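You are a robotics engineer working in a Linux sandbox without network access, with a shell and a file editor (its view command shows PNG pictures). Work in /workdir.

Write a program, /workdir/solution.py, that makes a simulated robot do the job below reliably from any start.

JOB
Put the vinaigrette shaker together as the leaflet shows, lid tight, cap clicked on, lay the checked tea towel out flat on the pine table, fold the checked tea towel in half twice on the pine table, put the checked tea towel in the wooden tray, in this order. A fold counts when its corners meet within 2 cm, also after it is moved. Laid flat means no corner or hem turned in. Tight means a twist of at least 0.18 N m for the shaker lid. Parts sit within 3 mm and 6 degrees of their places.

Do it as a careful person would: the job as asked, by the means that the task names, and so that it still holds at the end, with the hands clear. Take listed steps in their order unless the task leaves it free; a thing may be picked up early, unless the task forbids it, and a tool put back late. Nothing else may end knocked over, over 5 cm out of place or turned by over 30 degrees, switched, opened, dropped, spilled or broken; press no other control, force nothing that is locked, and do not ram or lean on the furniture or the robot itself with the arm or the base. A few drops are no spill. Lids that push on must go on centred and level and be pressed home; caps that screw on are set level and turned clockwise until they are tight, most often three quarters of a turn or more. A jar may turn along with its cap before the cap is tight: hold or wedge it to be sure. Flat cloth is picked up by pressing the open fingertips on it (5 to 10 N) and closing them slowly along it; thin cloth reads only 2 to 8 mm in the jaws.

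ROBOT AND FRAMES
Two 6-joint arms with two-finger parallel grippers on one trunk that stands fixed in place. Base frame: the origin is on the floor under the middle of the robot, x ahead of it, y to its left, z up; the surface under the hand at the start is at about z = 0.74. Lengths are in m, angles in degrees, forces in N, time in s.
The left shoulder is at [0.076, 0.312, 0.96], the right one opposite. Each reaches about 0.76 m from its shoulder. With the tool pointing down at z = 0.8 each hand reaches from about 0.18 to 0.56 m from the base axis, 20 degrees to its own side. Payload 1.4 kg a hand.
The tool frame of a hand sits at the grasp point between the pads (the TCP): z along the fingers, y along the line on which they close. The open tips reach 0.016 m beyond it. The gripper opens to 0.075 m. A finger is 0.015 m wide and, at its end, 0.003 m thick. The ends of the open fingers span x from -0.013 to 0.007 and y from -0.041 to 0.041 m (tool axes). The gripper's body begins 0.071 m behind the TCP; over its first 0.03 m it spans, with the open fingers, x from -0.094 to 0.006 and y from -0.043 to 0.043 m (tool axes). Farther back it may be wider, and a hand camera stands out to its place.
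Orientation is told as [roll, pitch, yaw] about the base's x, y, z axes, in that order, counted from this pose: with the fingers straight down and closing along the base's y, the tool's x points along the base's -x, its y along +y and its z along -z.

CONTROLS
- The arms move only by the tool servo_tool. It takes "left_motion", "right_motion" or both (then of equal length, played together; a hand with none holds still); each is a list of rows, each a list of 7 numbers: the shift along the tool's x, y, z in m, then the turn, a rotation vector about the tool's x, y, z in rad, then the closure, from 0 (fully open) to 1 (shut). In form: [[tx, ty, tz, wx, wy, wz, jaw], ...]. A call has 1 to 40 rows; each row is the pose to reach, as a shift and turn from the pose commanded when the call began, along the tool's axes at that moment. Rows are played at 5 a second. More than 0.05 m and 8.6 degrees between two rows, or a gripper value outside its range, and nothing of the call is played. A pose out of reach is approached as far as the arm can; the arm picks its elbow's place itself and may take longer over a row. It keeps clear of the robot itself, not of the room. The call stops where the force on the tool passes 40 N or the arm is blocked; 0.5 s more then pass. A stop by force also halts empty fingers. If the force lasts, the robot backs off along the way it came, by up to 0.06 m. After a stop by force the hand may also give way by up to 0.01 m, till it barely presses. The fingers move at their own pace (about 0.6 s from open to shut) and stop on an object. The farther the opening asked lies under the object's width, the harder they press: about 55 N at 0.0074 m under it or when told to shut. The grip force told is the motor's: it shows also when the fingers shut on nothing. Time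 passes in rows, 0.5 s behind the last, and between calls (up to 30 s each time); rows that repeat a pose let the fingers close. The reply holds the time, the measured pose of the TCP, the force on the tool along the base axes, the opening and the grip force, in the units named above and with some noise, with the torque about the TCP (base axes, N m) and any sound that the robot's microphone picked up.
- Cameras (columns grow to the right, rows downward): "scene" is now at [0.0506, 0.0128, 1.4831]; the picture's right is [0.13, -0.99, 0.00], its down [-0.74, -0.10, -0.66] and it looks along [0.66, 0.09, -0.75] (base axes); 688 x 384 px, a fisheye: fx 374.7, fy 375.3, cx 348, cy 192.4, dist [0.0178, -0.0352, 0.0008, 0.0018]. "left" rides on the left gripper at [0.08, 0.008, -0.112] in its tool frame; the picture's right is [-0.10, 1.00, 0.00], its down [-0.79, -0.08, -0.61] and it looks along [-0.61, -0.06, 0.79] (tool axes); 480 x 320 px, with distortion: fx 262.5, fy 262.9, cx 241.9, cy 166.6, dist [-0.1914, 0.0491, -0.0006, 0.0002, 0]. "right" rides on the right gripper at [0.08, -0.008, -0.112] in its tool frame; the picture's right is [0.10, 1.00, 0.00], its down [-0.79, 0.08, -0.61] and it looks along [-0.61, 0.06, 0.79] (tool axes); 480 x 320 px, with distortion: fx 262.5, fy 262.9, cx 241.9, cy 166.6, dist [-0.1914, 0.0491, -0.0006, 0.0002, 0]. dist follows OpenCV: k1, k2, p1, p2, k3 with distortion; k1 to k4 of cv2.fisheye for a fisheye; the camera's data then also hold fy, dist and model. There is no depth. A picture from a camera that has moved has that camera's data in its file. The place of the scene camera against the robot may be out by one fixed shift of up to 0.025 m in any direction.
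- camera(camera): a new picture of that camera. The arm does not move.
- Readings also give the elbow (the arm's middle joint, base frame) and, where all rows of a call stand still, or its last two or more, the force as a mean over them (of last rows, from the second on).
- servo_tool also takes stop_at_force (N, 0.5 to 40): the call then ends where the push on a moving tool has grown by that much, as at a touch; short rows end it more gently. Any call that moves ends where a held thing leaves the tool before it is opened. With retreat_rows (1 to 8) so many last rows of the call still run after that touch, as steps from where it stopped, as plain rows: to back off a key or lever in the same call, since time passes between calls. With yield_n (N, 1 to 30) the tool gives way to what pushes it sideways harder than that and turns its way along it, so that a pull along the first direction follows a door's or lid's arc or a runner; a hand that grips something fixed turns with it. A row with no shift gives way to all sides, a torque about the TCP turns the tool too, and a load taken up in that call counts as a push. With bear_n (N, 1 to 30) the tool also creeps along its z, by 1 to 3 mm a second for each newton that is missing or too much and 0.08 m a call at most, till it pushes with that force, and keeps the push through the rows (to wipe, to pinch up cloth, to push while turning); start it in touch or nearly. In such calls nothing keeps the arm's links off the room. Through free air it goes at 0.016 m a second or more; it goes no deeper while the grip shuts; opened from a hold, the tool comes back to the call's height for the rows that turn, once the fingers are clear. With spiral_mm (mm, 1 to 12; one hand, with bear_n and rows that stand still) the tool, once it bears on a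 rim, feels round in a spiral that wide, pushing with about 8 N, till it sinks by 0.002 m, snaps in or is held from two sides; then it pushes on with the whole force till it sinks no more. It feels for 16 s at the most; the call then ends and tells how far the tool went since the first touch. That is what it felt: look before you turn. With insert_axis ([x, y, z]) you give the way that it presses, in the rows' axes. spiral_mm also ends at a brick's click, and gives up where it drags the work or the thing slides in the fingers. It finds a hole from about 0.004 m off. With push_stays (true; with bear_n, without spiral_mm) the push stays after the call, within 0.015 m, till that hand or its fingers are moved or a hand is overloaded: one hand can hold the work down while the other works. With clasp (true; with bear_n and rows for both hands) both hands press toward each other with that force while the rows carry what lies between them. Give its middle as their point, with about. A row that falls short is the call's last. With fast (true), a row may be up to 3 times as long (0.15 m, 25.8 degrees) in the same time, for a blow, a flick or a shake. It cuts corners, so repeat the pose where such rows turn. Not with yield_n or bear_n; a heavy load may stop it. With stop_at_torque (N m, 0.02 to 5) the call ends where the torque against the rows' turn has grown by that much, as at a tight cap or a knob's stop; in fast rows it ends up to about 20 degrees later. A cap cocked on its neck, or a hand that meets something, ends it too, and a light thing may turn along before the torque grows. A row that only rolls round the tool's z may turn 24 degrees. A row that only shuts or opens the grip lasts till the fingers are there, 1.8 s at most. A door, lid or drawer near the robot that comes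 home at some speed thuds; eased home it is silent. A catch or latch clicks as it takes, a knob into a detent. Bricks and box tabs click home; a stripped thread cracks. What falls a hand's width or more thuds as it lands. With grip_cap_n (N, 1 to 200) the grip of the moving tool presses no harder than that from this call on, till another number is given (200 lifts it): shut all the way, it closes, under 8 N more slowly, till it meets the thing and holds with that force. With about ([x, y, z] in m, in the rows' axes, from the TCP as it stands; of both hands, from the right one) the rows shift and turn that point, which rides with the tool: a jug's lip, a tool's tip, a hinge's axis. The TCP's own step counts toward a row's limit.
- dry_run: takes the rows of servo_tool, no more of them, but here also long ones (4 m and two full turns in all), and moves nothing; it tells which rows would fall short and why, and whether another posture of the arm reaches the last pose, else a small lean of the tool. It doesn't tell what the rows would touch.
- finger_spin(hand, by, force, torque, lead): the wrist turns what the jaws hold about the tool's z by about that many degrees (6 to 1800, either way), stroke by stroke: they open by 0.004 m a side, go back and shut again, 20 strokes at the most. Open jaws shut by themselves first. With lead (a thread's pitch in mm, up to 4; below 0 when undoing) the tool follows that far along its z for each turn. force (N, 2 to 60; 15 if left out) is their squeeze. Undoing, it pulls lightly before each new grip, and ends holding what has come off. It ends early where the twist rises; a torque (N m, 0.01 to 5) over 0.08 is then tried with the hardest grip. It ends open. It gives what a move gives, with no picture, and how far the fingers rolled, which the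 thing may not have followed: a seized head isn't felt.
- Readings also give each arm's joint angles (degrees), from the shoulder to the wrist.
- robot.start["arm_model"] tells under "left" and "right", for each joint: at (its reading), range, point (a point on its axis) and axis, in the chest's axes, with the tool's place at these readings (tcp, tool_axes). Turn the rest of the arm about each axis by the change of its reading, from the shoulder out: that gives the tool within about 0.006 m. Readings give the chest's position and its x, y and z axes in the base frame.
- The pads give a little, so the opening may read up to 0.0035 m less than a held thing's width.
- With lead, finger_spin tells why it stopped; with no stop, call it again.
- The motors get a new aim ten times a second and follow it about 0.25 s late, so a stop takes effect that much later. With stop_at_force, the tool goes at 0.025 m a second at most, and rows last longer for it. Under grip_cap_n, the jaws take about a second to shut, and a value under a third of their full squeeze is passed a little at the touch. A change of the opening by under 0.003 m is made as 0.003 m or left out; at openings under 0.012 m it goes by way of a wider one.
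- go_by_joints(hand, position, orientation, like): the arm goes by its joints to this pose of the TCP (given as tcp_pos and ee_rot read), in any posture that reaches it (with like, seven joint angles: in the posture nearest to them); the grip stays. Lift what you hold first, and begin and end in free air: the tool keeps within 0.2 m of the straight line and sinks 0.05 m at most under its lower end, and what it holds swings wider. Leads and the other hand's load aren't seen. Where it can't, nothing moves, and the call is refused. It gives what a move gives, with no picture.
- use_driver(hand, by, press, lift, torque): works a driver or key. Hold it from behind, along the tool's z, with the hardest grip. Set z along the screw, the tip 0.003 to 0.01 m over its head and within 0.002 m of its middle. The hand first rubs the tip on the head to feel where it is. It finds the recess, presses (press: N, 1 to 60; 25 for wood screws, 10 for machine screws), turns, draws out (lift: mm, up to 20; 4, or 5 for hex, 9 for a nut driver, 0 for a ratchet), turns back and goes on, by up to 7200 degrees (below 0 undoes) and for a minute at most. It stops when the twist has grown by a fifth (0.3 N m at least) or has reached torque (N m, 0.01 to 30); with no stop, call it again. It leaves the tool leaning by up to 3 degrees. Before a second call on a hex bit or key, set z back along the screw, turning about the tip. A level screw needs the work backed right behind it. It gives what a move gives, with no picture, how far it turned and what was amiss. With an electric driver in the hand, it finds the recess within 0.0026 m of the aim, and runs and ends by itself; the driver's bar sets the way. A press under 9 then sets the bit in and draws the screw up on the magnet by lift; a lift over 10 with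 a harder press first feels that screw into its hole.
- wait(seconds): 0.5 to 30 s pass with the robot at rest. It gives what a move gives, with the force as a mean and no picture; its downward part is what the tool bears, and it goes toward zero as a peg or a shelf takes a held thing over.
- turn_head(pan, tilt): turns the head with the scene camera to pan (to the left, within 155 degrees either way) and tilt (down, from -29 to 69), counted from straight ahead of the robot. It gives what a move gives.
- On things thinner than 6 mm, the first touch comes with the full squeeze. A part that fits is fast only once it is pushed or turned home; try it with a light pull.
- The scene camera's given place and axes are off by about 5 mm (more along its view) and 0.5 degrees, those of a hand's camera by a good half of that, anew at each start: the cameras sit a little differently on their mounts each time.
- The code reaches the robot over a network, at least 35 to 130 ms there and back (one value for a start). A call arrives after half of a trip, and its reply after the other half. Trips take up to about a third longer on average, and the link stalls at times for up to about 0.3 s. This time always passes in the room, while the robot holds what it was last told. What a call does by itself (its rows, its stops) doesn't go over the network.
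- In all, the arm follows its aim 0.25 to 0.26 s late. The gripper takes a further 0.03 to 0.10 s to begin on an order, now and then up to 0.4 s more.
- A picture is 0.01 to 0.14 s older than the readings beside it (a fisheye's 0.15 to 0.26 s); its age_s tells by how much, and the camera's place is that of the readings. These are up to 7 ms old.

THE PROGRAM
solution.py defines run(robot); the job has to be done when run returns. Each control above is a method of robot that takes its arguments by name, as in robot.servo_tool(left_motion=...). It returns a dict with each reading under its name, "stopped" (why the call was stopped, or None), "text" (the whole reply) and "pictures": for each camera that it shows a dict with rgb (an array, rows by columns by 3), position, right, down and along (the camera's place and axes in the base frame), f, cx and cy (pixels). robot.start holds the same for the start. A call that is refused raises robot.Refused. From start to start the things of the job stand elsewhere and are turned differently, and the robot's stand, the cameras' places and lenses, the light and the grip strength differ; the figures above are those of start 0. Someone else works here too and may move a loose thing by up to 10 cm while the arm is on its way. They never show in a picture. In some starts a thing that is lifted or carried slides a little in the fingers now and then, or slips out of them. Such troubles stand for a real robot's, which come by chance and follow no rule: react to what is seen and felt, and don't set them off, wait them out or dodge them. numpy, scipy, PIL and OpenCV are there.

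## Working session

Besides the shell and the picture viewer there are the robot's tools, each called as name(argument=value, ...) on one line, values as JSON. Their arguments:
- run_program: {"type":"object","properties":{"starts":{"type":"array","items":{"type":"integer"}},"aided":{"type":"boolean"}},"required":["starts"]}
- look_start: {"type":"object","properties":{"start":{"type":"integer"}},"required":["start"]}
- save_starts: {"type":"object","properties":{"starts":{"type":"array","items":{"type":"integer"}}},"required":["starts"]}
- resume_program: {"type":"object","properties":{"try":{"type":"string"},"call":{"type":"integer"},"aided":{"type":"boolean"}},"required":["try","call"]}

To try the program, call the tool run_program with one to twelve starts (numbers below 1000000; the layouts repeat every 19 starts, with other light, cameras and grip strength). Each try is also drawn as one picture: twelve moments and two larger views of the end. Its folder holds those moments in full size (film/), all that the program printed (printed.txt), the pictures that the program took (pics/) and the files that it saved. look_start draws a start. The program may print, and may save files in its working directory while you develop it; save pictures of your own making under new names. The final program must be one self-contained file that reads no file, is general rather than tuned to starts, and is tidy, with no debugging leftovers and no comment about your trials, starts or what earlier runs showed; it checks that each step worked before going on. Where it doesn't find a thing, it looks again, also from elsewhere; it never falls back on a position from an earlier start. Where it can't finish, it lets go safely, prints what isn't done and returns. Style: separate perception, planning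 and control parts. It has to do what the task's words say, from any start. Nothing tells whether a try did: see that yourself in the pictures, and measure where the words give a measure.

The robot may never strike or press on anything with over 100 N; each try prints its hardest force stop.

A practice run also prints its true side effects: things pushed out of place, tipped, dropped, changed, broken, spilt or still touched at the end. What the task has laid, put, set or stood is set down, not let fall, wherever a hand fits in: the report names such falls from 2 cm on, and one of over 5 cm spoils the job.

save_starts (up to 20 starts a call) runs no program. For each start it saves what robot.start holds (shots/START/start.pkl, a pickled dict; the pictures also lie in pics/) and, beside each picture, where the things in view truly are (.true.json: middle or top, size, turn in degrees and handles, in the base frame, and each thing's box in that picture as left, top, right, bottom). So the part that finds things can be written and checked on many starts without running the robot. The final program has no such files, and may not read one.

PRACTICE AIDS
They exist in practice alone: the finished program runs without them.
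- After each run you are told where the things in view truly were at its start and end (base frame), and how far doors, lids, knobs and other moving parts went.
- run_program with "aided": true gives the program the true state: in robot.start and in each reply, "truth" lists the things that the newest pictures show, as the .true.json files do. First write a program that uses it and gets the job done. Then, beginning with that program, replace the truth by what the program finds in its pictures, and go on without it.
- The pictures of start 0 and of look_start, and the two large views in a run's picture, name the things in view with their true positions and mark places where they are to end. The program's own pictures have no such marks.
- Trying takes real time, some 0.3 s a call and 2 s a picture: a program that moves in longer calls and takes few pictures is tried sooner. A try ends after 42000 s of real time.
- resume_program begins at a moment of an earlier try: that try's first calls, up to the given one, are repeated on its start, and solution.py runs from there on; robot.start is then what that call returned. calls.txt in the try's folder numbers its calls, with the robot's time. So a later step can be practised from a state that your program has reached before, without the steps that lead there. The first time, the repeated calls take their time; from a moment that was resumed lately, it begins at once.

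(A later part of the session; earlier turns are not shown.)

View /workdir/view/a.png

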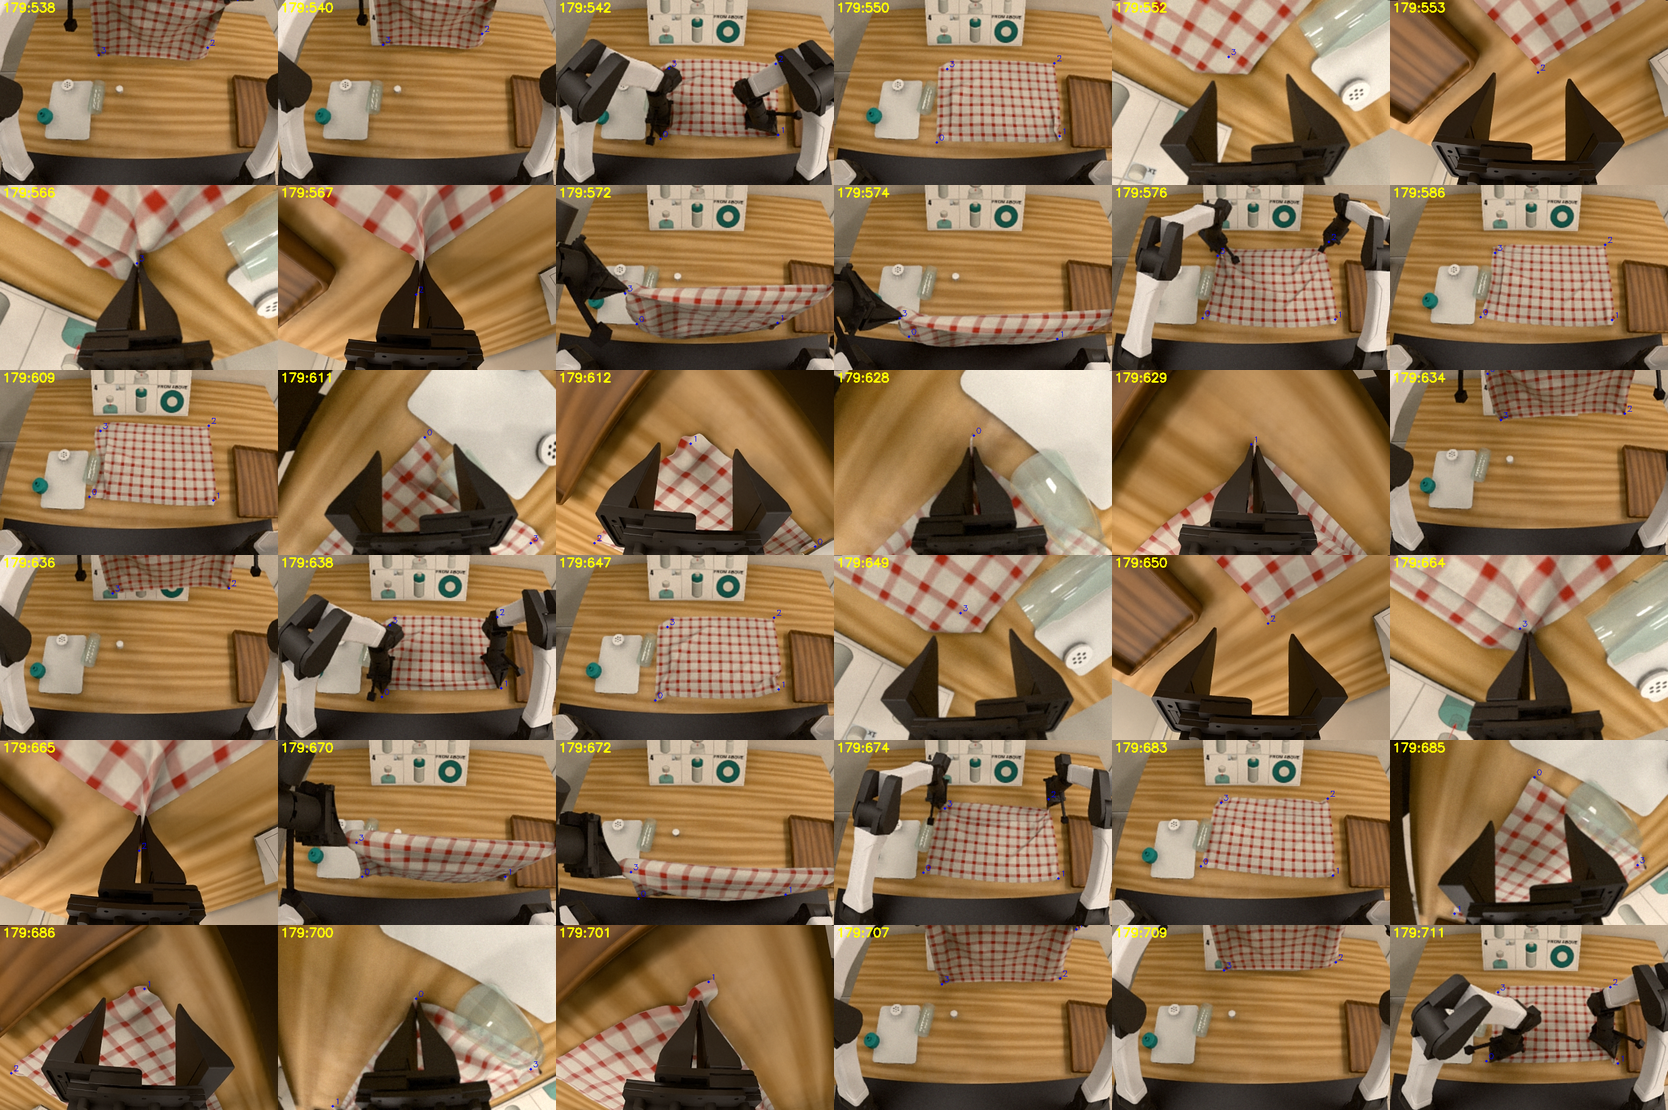

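```bash
cd /workdir/dev; cat src/50_job.py; sed -n '/def call/,/def look/p;/def follow/,/def settle/p' src/40_control.py; sed -n '/^def overhead/,/^def /p;/^def leant_into_reach/,/^def /p;/^def awkwardness/,/^def /p' src/30_planning.py; grep -B6 -A2 "setting an array\|a pose is out" ../runs/135_start17[39]/trace.txt | cut -c1-260; sed -n '/def reading_for/,/def [a-z_]*(self/p;/def inverse(self, pose/,/def margin/p' src/10_geometry.py
```

```text
# ======================================================================================
# The job
# ======================================================================================

SETBACKS = Trouble, ArithmeticError, LookupError, ValueError


def report(trouble):
    print(f"Setback: {trouble}.")
    trace("TROUBLE", round(RIG[0].time), str(trouble)[:50], [f.name for f in traceback.extract_tb(trouble.__traceback__)[2:5]], level=0)  #DBG


def park(rig, *arms):
    rig.follow({arm: [parking(arm)] for arm in arms or rig.arms}, pace=0.04, gap=WIDEST)


def withdraw(rig):
    """Opens the hands, takes them up and parks them, from wherever a trouble has left them."""
    for arm in sorted(rig.arms, key=lambda arm: -arm.pose.p[2]):
        for _ in range(3):
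            with contextlib.suppress(Trouble):
                if norm(arm.pose.p - parking(arm).p) > 0.03 or arm.gap < WIDEST:
                    rig.grip([arm], WIDEST)
                    rig.travel(arm, parking(arm))
                break


def calibrate(rig):
    """Calibrates arms and cameras. Returns the table's layout and the views of the board."""
    park(rig)
    rig.call("turn_head", pan=0, tilt=58)
    overview = rig.look()
    board, tray = find_board(overview), find_tray(overview)
    if board is None or tray is None:
        raise Trouble("the board or the tray is not to be seen")
    fit = Calibration(rig.arms, board, tray)
    fit.add(None, overview, fit.BOARD, fit.TRAY)
    tours = {rig.right: [(pose, fit.TRAY) for pose in tray_viewpoints(rig.right, tray)], rig.left: []}
    for arm, tour in tours.items():
        for pose, slab in tour + [(pose, fit.BOARD) for pose in board_viewpoints(arm, board)]:
            rig.follow({arm: [pose]}, hold=3)
            fit.add(arm, rig.look(arm), slab)
        park(rig, arm)
    fit.solve((40, 25, 12, 6), [fit.BOARD])
    fit.solve((16, 10, 6, 3, 3), [fit.BOARD, fit.TRAY])
    trace("calibrated", fit.x.round(1), [fit.support(arm) for arm in (None, *rig.arms)])  #DBG
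    keep("fit", rig.arms, board, tray)  #DBG
    rig.scene_error = fit.scene_error(fit.x)
    for arm in rig.arms:
        arm.errors, arm.mount = fit.errors(arm, fit.x), fit.mount(arm, fit.x)
    for shot in fit.shots:
        shot.view.pose = fit.camera(shot.arm, shot.view, fit.x)
    layout = Layout(overview, fit.slab(fit.BOARD, fit.x), fit.slab(fit.TRAY, fit.x))
    return layout, [shot.view for shot in fit.shots if fit.BOARD in shot.cues]
    def call(self, name, **arguments):
        try:
            reply = getattr(self.robot, name)(**arguments)
        except self.robot.Refused as refusal:
            raise Trouble(f"a call was refused: {refusal}") from refusal
        self.time = reply["time"]
        for arm in self.arms:
            arm.read(reply)
        self.sounds += [line for line in reply["text"].splitlines() if line.startswith("heard")]
        return reply

    def has_time(self, seconds=0):
        return self.time + seconds < self.PATIENCE

    def look(self, arm=None):
    def follow(self, routes, pace=0.03, gap=None, push=None, least=1, **options):
        """Takes the arms together along {arm: [Pose]}, by their joints from pose to pose."""
        knots = {}
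        for arm, poses in routes.items():
            joints = np.array([arm.goal] + [arm.joints_for(pose) for pose in poses])
            usable = [k for k, q in enumerate(joints) if k == 0 or arm.chain.margin(q) >= 0]
            if usable[-1] < len(poses):
                raise Trouble(f"a pose is out of the {arm.name} arm's reach")
            knots[arm] = np.array([np.interp(range(len(joints)), usable, column) for column in joints[usable].T]).T
        lengths = np.max([[self._length(arm, a, b, pace) for a, b in zip(q, q[1:])]
                          for arm, q in knots.items()], axis=0)
        marks = np.r_[0, np.cumsum(lengths + 1e-6)]
        count = max(least, math.ceil(marks[-1]) + (marks[-1] > 2))
        shares = np.arange(1, count + 1) / count
        places = marks[-1] * (shares - 0.06 * np.sin(2 * np.pi * shares))
        tracks = {}
        for arm, q in knots.items():
            joints = np.array([np.interp(places, marks, column) for column in q.T]).T
            end_gap = arm.gap if gap is None else gap
            end_push = np.zeros(3) if push is None else push[arm]
            tracks[arm] = [Step(row, arm.gap + (end_gap - arm.gap) * share, arm.load + (end_push - arm.load) * share)
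                           for row, share in zip(joints, shares)]
        return self.play(tracks, **options)

    @staticmethod
    def _length(arm, a, b, pace):
        """The number of rows that the way between two postures takes."""
        poses = [arm.chain.forward(a + (b - a) * share) for share in (0, 0.5, 1)]
        return sum(max(norm(v.p - u.p) / pace, norm(rotvec_of(u.R.T @ v.R)) / 5.8) for u, v in zip(poses, poses[1:]))

    def straight(self, goals, **options):
        """Takes the tools together in straight lines to {arm: Pose}."""
        count = max(math.ceil(max(norm(pose.p - arm.target.p) / 0.02, norm(rotvec_of(arm.target.R.T @ pose.R)) / 8))
                    for arm, pose in goals.items()) or 1
        return self.follow({arm: [arm.target.toward(pose, k / count) for k in range(1, count + 1)]
                            for arm, pose in goals.items()}, **options)

    def settle(self, goals, within=0.001, tries=6, way=-UP):
def leant_into_reach(arm, pose, margin=5, about=None):
    """The pose, leant about its TCP or another point no more than it takes for the arm to reach it; or None."""
    side = np.cross(heading(arm.outward(pose.p)), UP)
    for lean in sorted(range(-39, 121, 3), key=abs):
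        leant = pose.turned(rotation(side * lean), pose.p if about is None else about)
        if arm.margin(leant) > margin:
            return leant
    return None


def reaching(arm, point, yaw=None, lean=0.0):
def overhead(arm, pose, height=OVERHEAD):
    """The pose, raised to a height at which the hand passes over everything."""
    raised = Pose(at_height(pose.p, max(pose.p[2], height)), pose.R)
    return leant_into_reach(arm, raised) or reaching(arm, raised.p)


def parking(arm):
def awkwardness(arm, pose, room, gap, rise=0.04, sink=0.0):
    """The cost of a pose that is come at from above, and aimed under by `sink` to press; infinite where it can't be used."""
    poses = (pose, pose.raised(rise))
    margin = min(arm.margin(each) for each in poses)
    clearance = min(room.clearance(each, gap) for each in poses) if margin > 3 else 0
    if clearance < 0.005:
        return math.inf
    q = arm.joints_for(pose)
    spare = body_gaps(arm.chain.balls(q) - UP * sink).min()
    if spare < -0.004:
        return math.inf
    return 3 * max(1 - margin / 15, 0) + 4 * max(1 - clearance / 0.02, 0) + 6 * max(1 - spare / (0.03 - 0.7 * sink), 0) + abs(q[5]) / 120


def best(options):
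../runs/135_start173/trace.txt-[439] landed [[416, -67, 2], [519, 152, 1], [281, 215, 12], [245, -159, 31]] []
../runs/135_start173/trace.txt-[441] pressed [([14, 4, 6], (5.2))]
../runs/135_start173/trace.txt-[448] laid 0 open 0.53 top 0.797 [ 0.414 -0.067  0.743] [0.516 0.153 0.741] [0.283 0.195 0.741] [ 0.241 -0.167  0.746]
../runs/135_start173/trace.txt-[448] checkpoint laid448
../runs/135_start173/trace.txt-[449] aim right [ 0.5 -1.8  4.4 -1.7  0.5 -0.6]
../runs/135_start173/trace.txt-[450] corner right 94 False (74, [-25, 9, 0], {})
../runs/135_start173/trace.txt:[450] TROUBLE 1026 setting an array element with a sequence. The requ ['take_corners', 'press_on', 'straight']
../runs/135_start173/trace.txt-[455] laid 0 open 0.53 top 0.797 [ 0.414 -0.067  0.743] [0.516 0.153 0.741] [0.283 0.195 0.741] [ 0.241 -0.167  0.746]
../runs/135_start173/trace.txt-[455] checkpoint laid455
--
../runs/135_start179/trace.txt-[725] pressed [([-4, -5, 11], (11.4)), ([-1, -3, -1], (6.9))]
../runs/135_start179/trace.txt-[726] pulled [([-4, -5, 7], array([-0.85,  3.09, 11.28])), ([-12, -11, -6], array([-6.45,  0.16,  4.54]))]
../runs/135_start179/trace.txt-[729] patted ['right', 'left']
../runs/135_start179/trace.txt-[732] pressed [([-6, -1, 2], (4.5)), ([-1, 1, 3], (7.0))]
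../runs/135_start179/trace.txt-[736] pressed [([-6, -2, 3], (5.5)), ([-2, 3, 3], (7.1))]
../runs/135_start179/trace.txt-[737] pulled [([-6, -2, -2], array([1.34, 0.18, 7.84])), ([-4, 13, 2], array([-6.58,  2.18,  4.59]))]
../runs/135_start179/trace.txt:[738] TROUBLE 1701 a pose is out of the right arm's reach ['pat', 'straight', 'follow']
../runs/135_start179/trace.txt-[743] laid 0 open 0.98 top 0.759 [0.223 0.138 0.746] [ 0.239 -0.349  0.741] [ 0.594 -0.346  0.746] [0.529 0.108 0.741]
../runs/135_start179/trace.txt-[743] checkpoint laid743
    def inverse(self, pose):
        """The joint angles for a pose, or None where it is too far away."""
        wrist = pose.to_base(self.WRIST) - self.base
        pan = bearing(wrist)
        local = rotation(-UP * pan) @ pose.R
        yaw = math.asin(min(max(local[1, 2], -1), 1))
        pitch = math.atan2(-local[2, 2], local[0, 2])
        hand = rotation((0, math.degrees(pitch), 0)) @ rotation(UP * math.degrees(yaw))
        rest = hand.T @ local @ self.FLANGE.T
        out = math.hypot(wrist[0], wrist[1]) - 0.02 - 0.074 * math.cos(pitch)
        up = wrist[2] + 0.074 * math.sin(pitch)
        upper, fore = 0.264, math.hypot(0.245, 0.06)
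        cosine = (out * out + up * up - upper * upper - fore * fore) / (2 * upper * fore)
        if abs(cosine) > 1:
            return None
        bend = math.acos(cosine)
        shoulder = math.atan2(out, up) - math.atan2(fore * math.sin(bend), upper + fore * cosine)
        elbow = bend + math.atan2(0.06, 0.245)
        return np.degrees([math.radians(pan), shoulder, elbow, pitch - shoulder - elbow + math.pi / 2,
                           yaw, math.atan2(rest[2, 1], rest[1, 1])])

    def true_pose(self, q, errors):
        """Where the tool is at a reading, given six joint offsets and the base's shift (mm)."""
        return self.forward(q + errors[:6] + self._sag(q)).shifted(errors[6:9] / 1000)

    def reading_for(self, pose, errors):
    def reading_for(self, pose, errors):
        q = self.inverse(pose.shifted(-errors[6:9] / 1000))
        q = self.inverse(pose.shifted(-errors[6:9] / 1000))
        return None if q is None else q - errors[:6] - self._sag(q - errors[:6])
        return None if q is None else q - errors[:6] - self._sag(q - errors[:6])


    @staticmethod
    @staticmethod
    def _sag(q):
    def _sag(q):
        """The wrist droops as the hand is held out."""
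        """The wrist droops as the hand is held out."""
        return vec(0, 0, 0, 0.65 * math.sin(math.radians(q[1] + q[2] + q[3])), 0, 0)
        return vec(0, 0, 0, 0.65 * math.sin(math.radians(q[1] + q[2] + q[3])), 0, 0)


    def margin(self, q):
    def margin(self, q):
```

```bash
cd /workdir/dev; cat > d3.py <<'E'
"""collect folded states (scene views with parked arms) into /tmp/folded.pkl"""
from env import *
import os
out=unplain(pickle.load(open('/tmp/folded.pkl','rb'))) if os.path.exists('/tmp/folded.pkl') else {}
for d in sorted(g for p in sys.argv[1:] for g in glob.glob(f'/workdir/runs/{p}*')):
    r=d.split('/')[-1]
    try: L=load_log(r)
    except Exception: continue
    if not L['states']: continue
    layout=unplain(pickle.loads(list(L['states'].values())[-1][1]))[2][0]
    for l in L['lines']:
        m=re.match(r'\[(\d+)\] (checked|fold1|fold2|square|iron1) ',l)
        if m:
            vs=[v for v in L['views'] if v.fisheye and v.call<=int(m[1])]
            if vs and 'checked tea towel' in vs[-1].truth: out[f'{r[:3]}_{r[9:]}:{vs[-1].call}']=(m[2],vs[-1],layout)
pickle.dump(plain(out),open('/tmp/folded.pkl','wb')); print(len(out))
E
python3 d3.py 108 109 12[5-9] 13
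cat > d4.py <<'E'
from env import *
D=unplain(pickle.load(open('/tmp/folded.pkl','rb'))); rows=[]
for k,(w,v,layout) in D.items():
    c=np.array(v.truth['checked tea towel']['own_corners']); half=norm(c[:,None]-c).max()>0.2
    try:
        cl=Cloth(v,layout); S=Sheet(cl,0)
        if not half and S.size[0]>S.size[1]: S=Sheet(cl,-90)
    except Exception as e: print(k,e); continue
    t=max(norm(c[0]-c[1]),norm(c[2]-c[3])) if half else norm(c-np.roll(c,1,0)).max()
    def ext(axis,end):
        o=S.rim[:,1-axis]*end; near=(o>S.size[1-axis]/2-0.06)&(o<S.size[1-axis]/2-0.015); x=S.rim[near,axis]
        return np.median(x[x>0])-np.median(x[x<0])
    rows.append((half,mm(t),k,w,mm(S.size),mm(S.raggedness()),'ax0',mm([ext(0,-1),ext(0,1)]),'ax1',mm([ext(1,-1),ext(1,1)]),'jut',mm((abs(S.rim)-S.size/2).max(0)),len(cl.checks)-len(S.weave.points)))
for r in sorted(rows): print(*r)
E
python3 d4.py
```

```text
60
False 12 133_159:335 fold2 [184, 250] 9 ax0 [181, 178] ax1 [252, 250] jut [4, 2] 3
False 12 134_159:336 square [184, 250] 9 ax0 [181, 178] ax1 [250, 250] jut [4, 3] 3
False 14 135_188:363 square [183, 249] 24 ax0 [191, 186] ax1 [250, 252] jut [26, 12] 0
False 14 135_188:384 square [182, 243] 18 ax0 [195, 185] ax1 [251, 236] jut [25, 15] 0
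False 14 135_188:404 checked [182, 252] 8 ax0 [182, 184] ax1 [255, 250] jut [4, 5] 0
False 15 135_188:343 checked [183, 259] 14 ax0 [182, 188] ax1 [262, 256] jut [5, 6] 0
False 15 135_188:344 square [183, 259] 13 ax0 [182, 188] ax1 [262, 256] jut [5, 5] 0
False 19 109_158:381 fold2 [187, 249] 18 ax0 [187, 183] ax1 [253, 247] jut [7, 4] 1
False 20 134_159:356 square [183, 258] 11 ax0 [182, 187] ax1 [259, 257] jut [4, 5] 2
False 20 134_159:376 square [182, 257] 10 ax0 [181, 181] ax1 [258, 256] jut [2, 6] 1
False 24 109_159:308 fold2 [187, 252] 10 ax0 [191, 182] ax1 [253, 251] jut [3, 3] 0
False 27 109_153:406 fold2 [193, 249] 17 ax0 [196, 185] ax1 [251, 249] jut [6, 4] 2
False 28 108_137:584 fold2 [189, 252] 11 ax0 [198, 187] ax1 [253, 252] jut [14, 2] 2
False 28 135_175:346 checked [186, 260] 13 ax0 [187, 185] ax1 [265, 255] jut [4, 6] 4
False 28 135_175:347 square [186, 260] 13 ax0 [187, 185] ax1 [266, 255] jut [4, 6] 4
False 30 135_175:429 checked [196, 260] 15 ax0 [189, 200] ax1 [262, 264] jut [9, 11] 6
False 31 108_134:270 fold2 [187, 251] 10 ax0 [195, 182] ax1 [253, 251] jut [10, 2] 0
False 31 135_176:878 checked [195, 264] 18 ax0 [190, 194] ax1 [263, 265] jut [6, 8] 5
False 31 135_176:879 square [195, 264] 19 ax0 [190, 194] ax1 [263, 265] jut [6, 8] 5
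False 31 135_176:906 square [190, 266] 16 ax0 [188, 190] ax1 [268, 269] jut [7, 6] 4
False 31 135_176:937 square [188, 266] 15 ax0 [185, 188] ax1 [269, 270] jut [7, 7] 4
False 32 135_176:970 square [185, 274] 12 ax0 [179, 185] ax1 [277, 274] jut [4, 5] 4
False 32 135_176:990 square [185, 273] 12 ax0 [179, 184] ax1 [276, 272] jut [4, 5] 4
False 33 135_176:1010 checked [189, 272] 15 ax0 [182, 187] ax1 [271, 276] jut [3, 5] 4
False 34 135_176:954 square [186, 275] 14 ax0 [179, 185] ax1 [277, 275] jut [4, 3] 4
False 37 135_175:409 square [187, 265] 17 ax0 [182, 190] ax1 [264, 273] jut [15, 19] 9
False 38 135_175:368 square [190, 260] 17 ax0 [183, 201] ax1 [260, 263] jut [14, 15] 8
False 39 135_183:364 checked [188, 253] 17 ax0 [190, 173] ax1 [256, 254] jut [6, 8] 4
False 39 135_183:365 square [189, 253] 17 ax0 [190, 174] ax1 [256, 254] jut [5, 8] 5
False 40 135_175:389 square [189, 267] 18 ax0 [181, 193] ax1 [265, 273] jut [16, 19] 9
False 41 108_139:426 fold2 [192, 255] 14 ax0 [188, 191] ax1 [258, 248] jut [4, 6] 1
False 41 128_159:344 fold2 [193, 257] 7 ax0 [198, 191] ax1 [258, 254] jut [4, 4] 9
False 44 135_176:512 checked [190, 263] 20 ax0 [186, 195] ax1 [271, 262] jut [17, 15] 1
False 48 127_159:344 fold2 [234, 250] 48 ax0 [207, 186] ax1 [183, 266] jut [13, 28] 30
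False 52 108_135:461 fold2 [196, 255] 20 ax0 [207, 181] ax1 [255, 253] jut [12, 3] 3
False 60 126_159:340 fold2 [208, 255] 15 ax0 [217, 198] ax1 [254, 253] jut [11, 12] 12
False 79 135_183:391 square [186, 264] 29 ax0 [192, 158] ax1 [252, 262] jut [18, 23] 10
False 82 135_183:415 square [194, 268] 39 ax0 [159, 165] ax1 [258, 252] jut [18, 24] 20
False 86 135_183:431 square [192, 267] 38 ax0 [154, 163] ax1 [258, 252] jut [17, 26] 21
False 86 135_183:447 square [192, 275] 46 ax0 [143, 161] ax1 [259, 251] jut [13, 18] 21
False 86 135_183:467 checked [191, 276] 38 ax0 [139, 170] ax1 [239, 262] jut [16, 24] 9
False 165 108_150:370 fold2 [232, 278] 40 ax0 [195, 191] ax1 [219, 256] jut [25, 21] 4
False 165 109_167:357 fold2 [215, 252] 34 ax0 [185, 211] ax1 [211, 249] jut [20, 8] 6
True 8 109_159:269 fold1 [364, 249] 7 ax0 [365, 366] ax1 [250, 249] jut [9, 2] 0
True 8 135_188:274 checked [360, 248] 8 ax0 [356, 366] ax1 [248, 248] jut [7, 1] 0
True 9 109_158:336 fold1 [365, 248] 13 ax0 [364, 365] ax1 [249, 248] jut [6, 2] 0
True 10 109_167:312 iron1 [363, 250] 6 ax0 [362, 363] ax1 [249, 250] jut [4, 3] 0
True 12 108_134:240 fold1 [359, 249] 6 ax0 [359, 361] ax1 [250, 248] jut [4, 2] 0
True 12 109_167:294 fold1 [363, 250] 5 ax0 [362, 366] ax1 [250, 249] jut [4, 2] 0
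True 14 109_153:346 fold1 [365, 248] 7 ax0 [365, 364] ax1 [250, 247] jut [2, 2] 0
True 14 109_153:364 iron1 [365, 248] 7 ax0 [365, 365] ax1 [249, 248] jut [3, 1] 0
True 16 108_139:396 fold1 [368, 248] 8 ax0 [372, 365] ax1 [249, 246] jut [4, 2] 0
True 22 108_137:555 fold1 [361, 249] 14 ax0 [364, 363] ax1 [250, 239] jut [6, 2] 0
True 24 108_135:431 fold1 [362, 248] 7 ax0 [361, 364] ax1 [245, 248] jut [4, 1] 0
True 27 135_175:263 checked [360, 260] 13 ax0 [360, 359] ax1 [261, 260] jut [3, 8] 1
True 27 135_176:805 checked [368, 249] 14 ax0 [370, 367] ax1 [246, 252] jut [6, 6] 3
True 34 108_150:345 fold1 [374, 248] 13 ax0 [376, 365] ax1 [248, 248] jut [4, 5] 1
True 34 135_176:436 checked [363, 249] 13 ax0 [364, 367] ax1 [251, 239] jut [7, 3] 1
True 34 135_176:444 checked [363, 249] 14 ax0 [363, 367] ax1 [250, 238] jut [7, 3] 1
True 36 135_183:295 checked [368, 244] 13 ax0 [376, 367] ax1 [252, 237] jut [10, 14] 4
```

```bash
cd /workdir/dev; sed -n '/^class Slab/,/^def /p' src/20_view.py; cat src/23_layout.py; cat fake.py
```

```text
class Slab:
    """A rectangular thing on the table; yaw is the bearing of its length."""
    centre: np.ndarray
    yaw: float
    size: tuple

    @property
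    def axes(self):
        return np.array([heading(self.yaw)[:2], heading(self.yaw + 90)[:2]])

    def at(self, along, across, z=TABLE):
        """The point that lies so far from the centre, along the length and to the left of it."""
        return vec(self.centre + (along, across) @ self.axes, z)

    def corners(self):
        return self.centre + np.array([[-1, -1], [1, -1], [1, 1], [-1, 1]]) * self.size / 2 @ self.axes

    def distance(self, points):
        """The level distance of points from the outline, negative inside."""
        beyond = abs((np.asarray(points)[..., :2] - self.centre) @ self.axes.T) - np.divide(self.size, 2)
        return norm(np.maximum(beyond, 0)) + np.minimum(beyond.max(-1), 0)

    def outline(self, spacing, inset=0.0):
        """Points along the four sides, less an inset at the corners, with their outward normals."""
        corners, points, normals = self.corners(), [], []
        for a, b in zip(corners, np.roll(corners, -1, 0)):
            along = unit(b - a)
            steps = np.linspace(inset, norm(b - a) - inset, int(norm(b - a) / spacing + 0.01))
            points.append(a + steps[:, None] * along)
            normals.append(np.tile((along[1], -along[0]), (len(steps), 1)))
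        return np.vstack(points), np.vstack(normals)


def best_rectangle(inside, around, grid, size, yaws):


def largest_piece(mask, weight=None):
    labels, count = ndimage.label(mask)
    if not count:
        return mask
    return labels == 1 + np.argmax(ndimage.sum(mask if weight is None else weight, labels, range(1, count + 1)))


def convex_hull(mask):
    hull = np.zeros(mask.shape, np.uint8)
    if mask.any():
        cv2.fillConvexPoly(hull, cv2.convexHull(cv2.findNonZero(mask.astype(np.uint8))), 1)
    return hull > 0


def towel_mask(view, grid, white_ground, board=None, z=TABLE + 0.002):
    """The cells that the towel covers.

    Over `white_ground` only its red tells it from the rest; over the cells of the `board`, its warmer white too.
    """
    colours, reach = Colours(view), round(0.016 / grid.cell)
    lit = view.from_above((colours.brightness > 0.2).astype(np.float32), grid, z) > 0.9
    cloth, red, blue = (view.from_above(cue, grid, z) for cue in (colours.cloth, colours.red, colours.blue))
    checks = lit & (cloth > 0.55) & (red > 0.075)
    body = grown(grown(checks, reach), -reach)
    body = largest_piece(grown(grown(body, -1), 1))
    if board is not None and (board & lit & ~grown(body, reach)).sum() > 50 and body.any():
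        levels = np.median(blue[board & lit & ~grown(body, reach)]), np.percentile(blue[body], 90)
        white_ground = white_ground & ~(board & (blue < np.mean(levels)) & (levels[0] > levels[1] + 0.07))
    least = max(0.55, 0.6 * np.median(cloth[body])) if body.any() else 0.55
    mask = body | lit & (cloth > least) & (red > -0.06) & grown(body, 2 * reach) & ~white_ground
    return ndimage.binary_fill_holes(largest_piece(grown(grown(mask, -2), 2) | body, body))


class Layout:
    """What stays put on the table, as maps on the WORKTOP grid."""

    def __init__(self, view, board, tray):
        self.board, self.tray = board, tray
        colours, points = Colours(view), WORKTOP.points(TABLE)
        cloth = view.from_above(colours.cloth, WORKTOP)
        lit = view.from_above(colours.brightness, WORKTOP) > 0.35
        pine = grown(grown(lit & (cloth < 0.45), -3), 3)
        rows = pine[(points[:, 0, 0] > 0.2) & (points[:, 0, 0] < 0.6)].mean(0) > 0.15
        self.table = convex_hull(np.tile(rows, (len(points), 1)))
        on_board = board.distance(points) < 0.008
        towel = towel_mask(view, WORKTOP, on_board | (points[..., 0] > 0.6))
        paper = grown(grown(lit & (cloth > 0.7) & self.table & (points[..., 0] > 0.56) & ~grown(towel, 1), -9), 9)
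        self.leaflet = convex_hull(largest_piece(paper)) if paper.sum() > 300 else points[..., 0] > 0.62
        self.leaflet = convex_hull(self.leaflet | np.roll(self.leaflet, 2, 0) & (points[..., 0] > 0.6))
        self.heap = towel_mask(view, WORKTOP, np.ones(WORKTOP.shape, bool))
        self.bare = self.table & ~self.leaflet & (tray.distance(points) > 0)
        self.bare[[0, -1]] = self.bare[:, [0, -1]] = False
        self.heights = np.maximum.reduce([
            BOARD_HEIGHT * (board.distance(points) < 0),
            TRAY_HEIGHT * (abs(tray.distance(points) + 0.003) < 0.008),
            np.minimum(3.2 * WORKTOP.cell * ndimage.distance_transform_edt(self.leaflet) + 0.03, 0.27) * self.leaflet])

    def follow_tray(self, view):
        """Takes note of the tray's new place if it has been moved."""
        tray = find_tray(view)
        trace("tray?", tray and (mm(tray.centre - self.tray.centre), round(tray.yaw - self.tray.yaw)))  #DBG
        if tray and (norm(tray.centre - self.tray.centre) > 0.03 or abs(tray.yaw - self.tray.yaw) > 8):
            self.tray = tray

    @staticmethod
    def at(points, image):
        """The values of a WORKTOP map under these points."""
        cells = np.moveaxis(WORKTOP.cells(points), -1, 0)
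        return ndimage.map_coordinates(image.astype(np.float32), cells, order=0, mode="nearest")

    def towel(self, view, grid):
        points = grid.points(0)
        edge = self.board.distance(points)
        white = (edge < 0.005) | (self.at(points, grown(self.leaflet, 1) | ~self.table) > 0)
        return towel_mask(view, grid, white, edge < -0.004)
"""A kinematic stand-in that replays one scene picture, to catch plain errors in motion code."""
from env import *
class FakeRig(Rig):
    def __init__(s,run,cp='cal'):
        s.L=load_log(run); st=unplain(pickle.loads(s.L['states'][cp][1])); s.arms,s.scene_error,s.extra=st; s.left,s.right=s.arms; s.sounds=[]; s.time=0; s.rows=0; sol_dev.RIG[0]=s; s.views=[]; s.room=None; s.worst=1
    def _servo(s,arms,motions,options):
        s.rows+=len(next(iter(motions.values())))
        for a in arms: a.q=a.goal.copy(); a.opening=max(a.gap,0.004); a.force=-a.load*1.2
        return False
    def play(s,tracks,**o):
        if s.room:
            for a,steps in tracks.items():
                for st in steps:
                    P=a.chain.true_pose(st.q,a.errors); c=s.room.distance(P.to_base(gripper_points(st.gap)))
                    if c<0.005: print('  close',a.name,P.p,round(c,3)); break
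        return Rig.play(s,tracks,**o)
    def look(s,arm=None): return s.view
def body_gap(arm,q): return body_gaps(arm.chain.balls(q)).min()
def guard_play(s,tracks,**o):
    n=len(next(iter(tracks.values()))); g=[arm_gap(s.arms,{a:a.chain.true_pose(tracks[a][k].q,a.errors) for a in tracks}) for k in range(n)]; b=[body_gap(a,st.q) for a in tracks for st in tracks[a]]
    if min(g)<0.028 or min(b)<0.003: print('  guard',round(min(g),3),np.argmin(g),n,round(min(b),3),[tracks[a][-1] and a.chain.forward(tracks[a][-1].q).p for a in tracks])
    return _play(s,tracks,**o)
_play=FakeRig.play; FakeRig.play=guard_play
```

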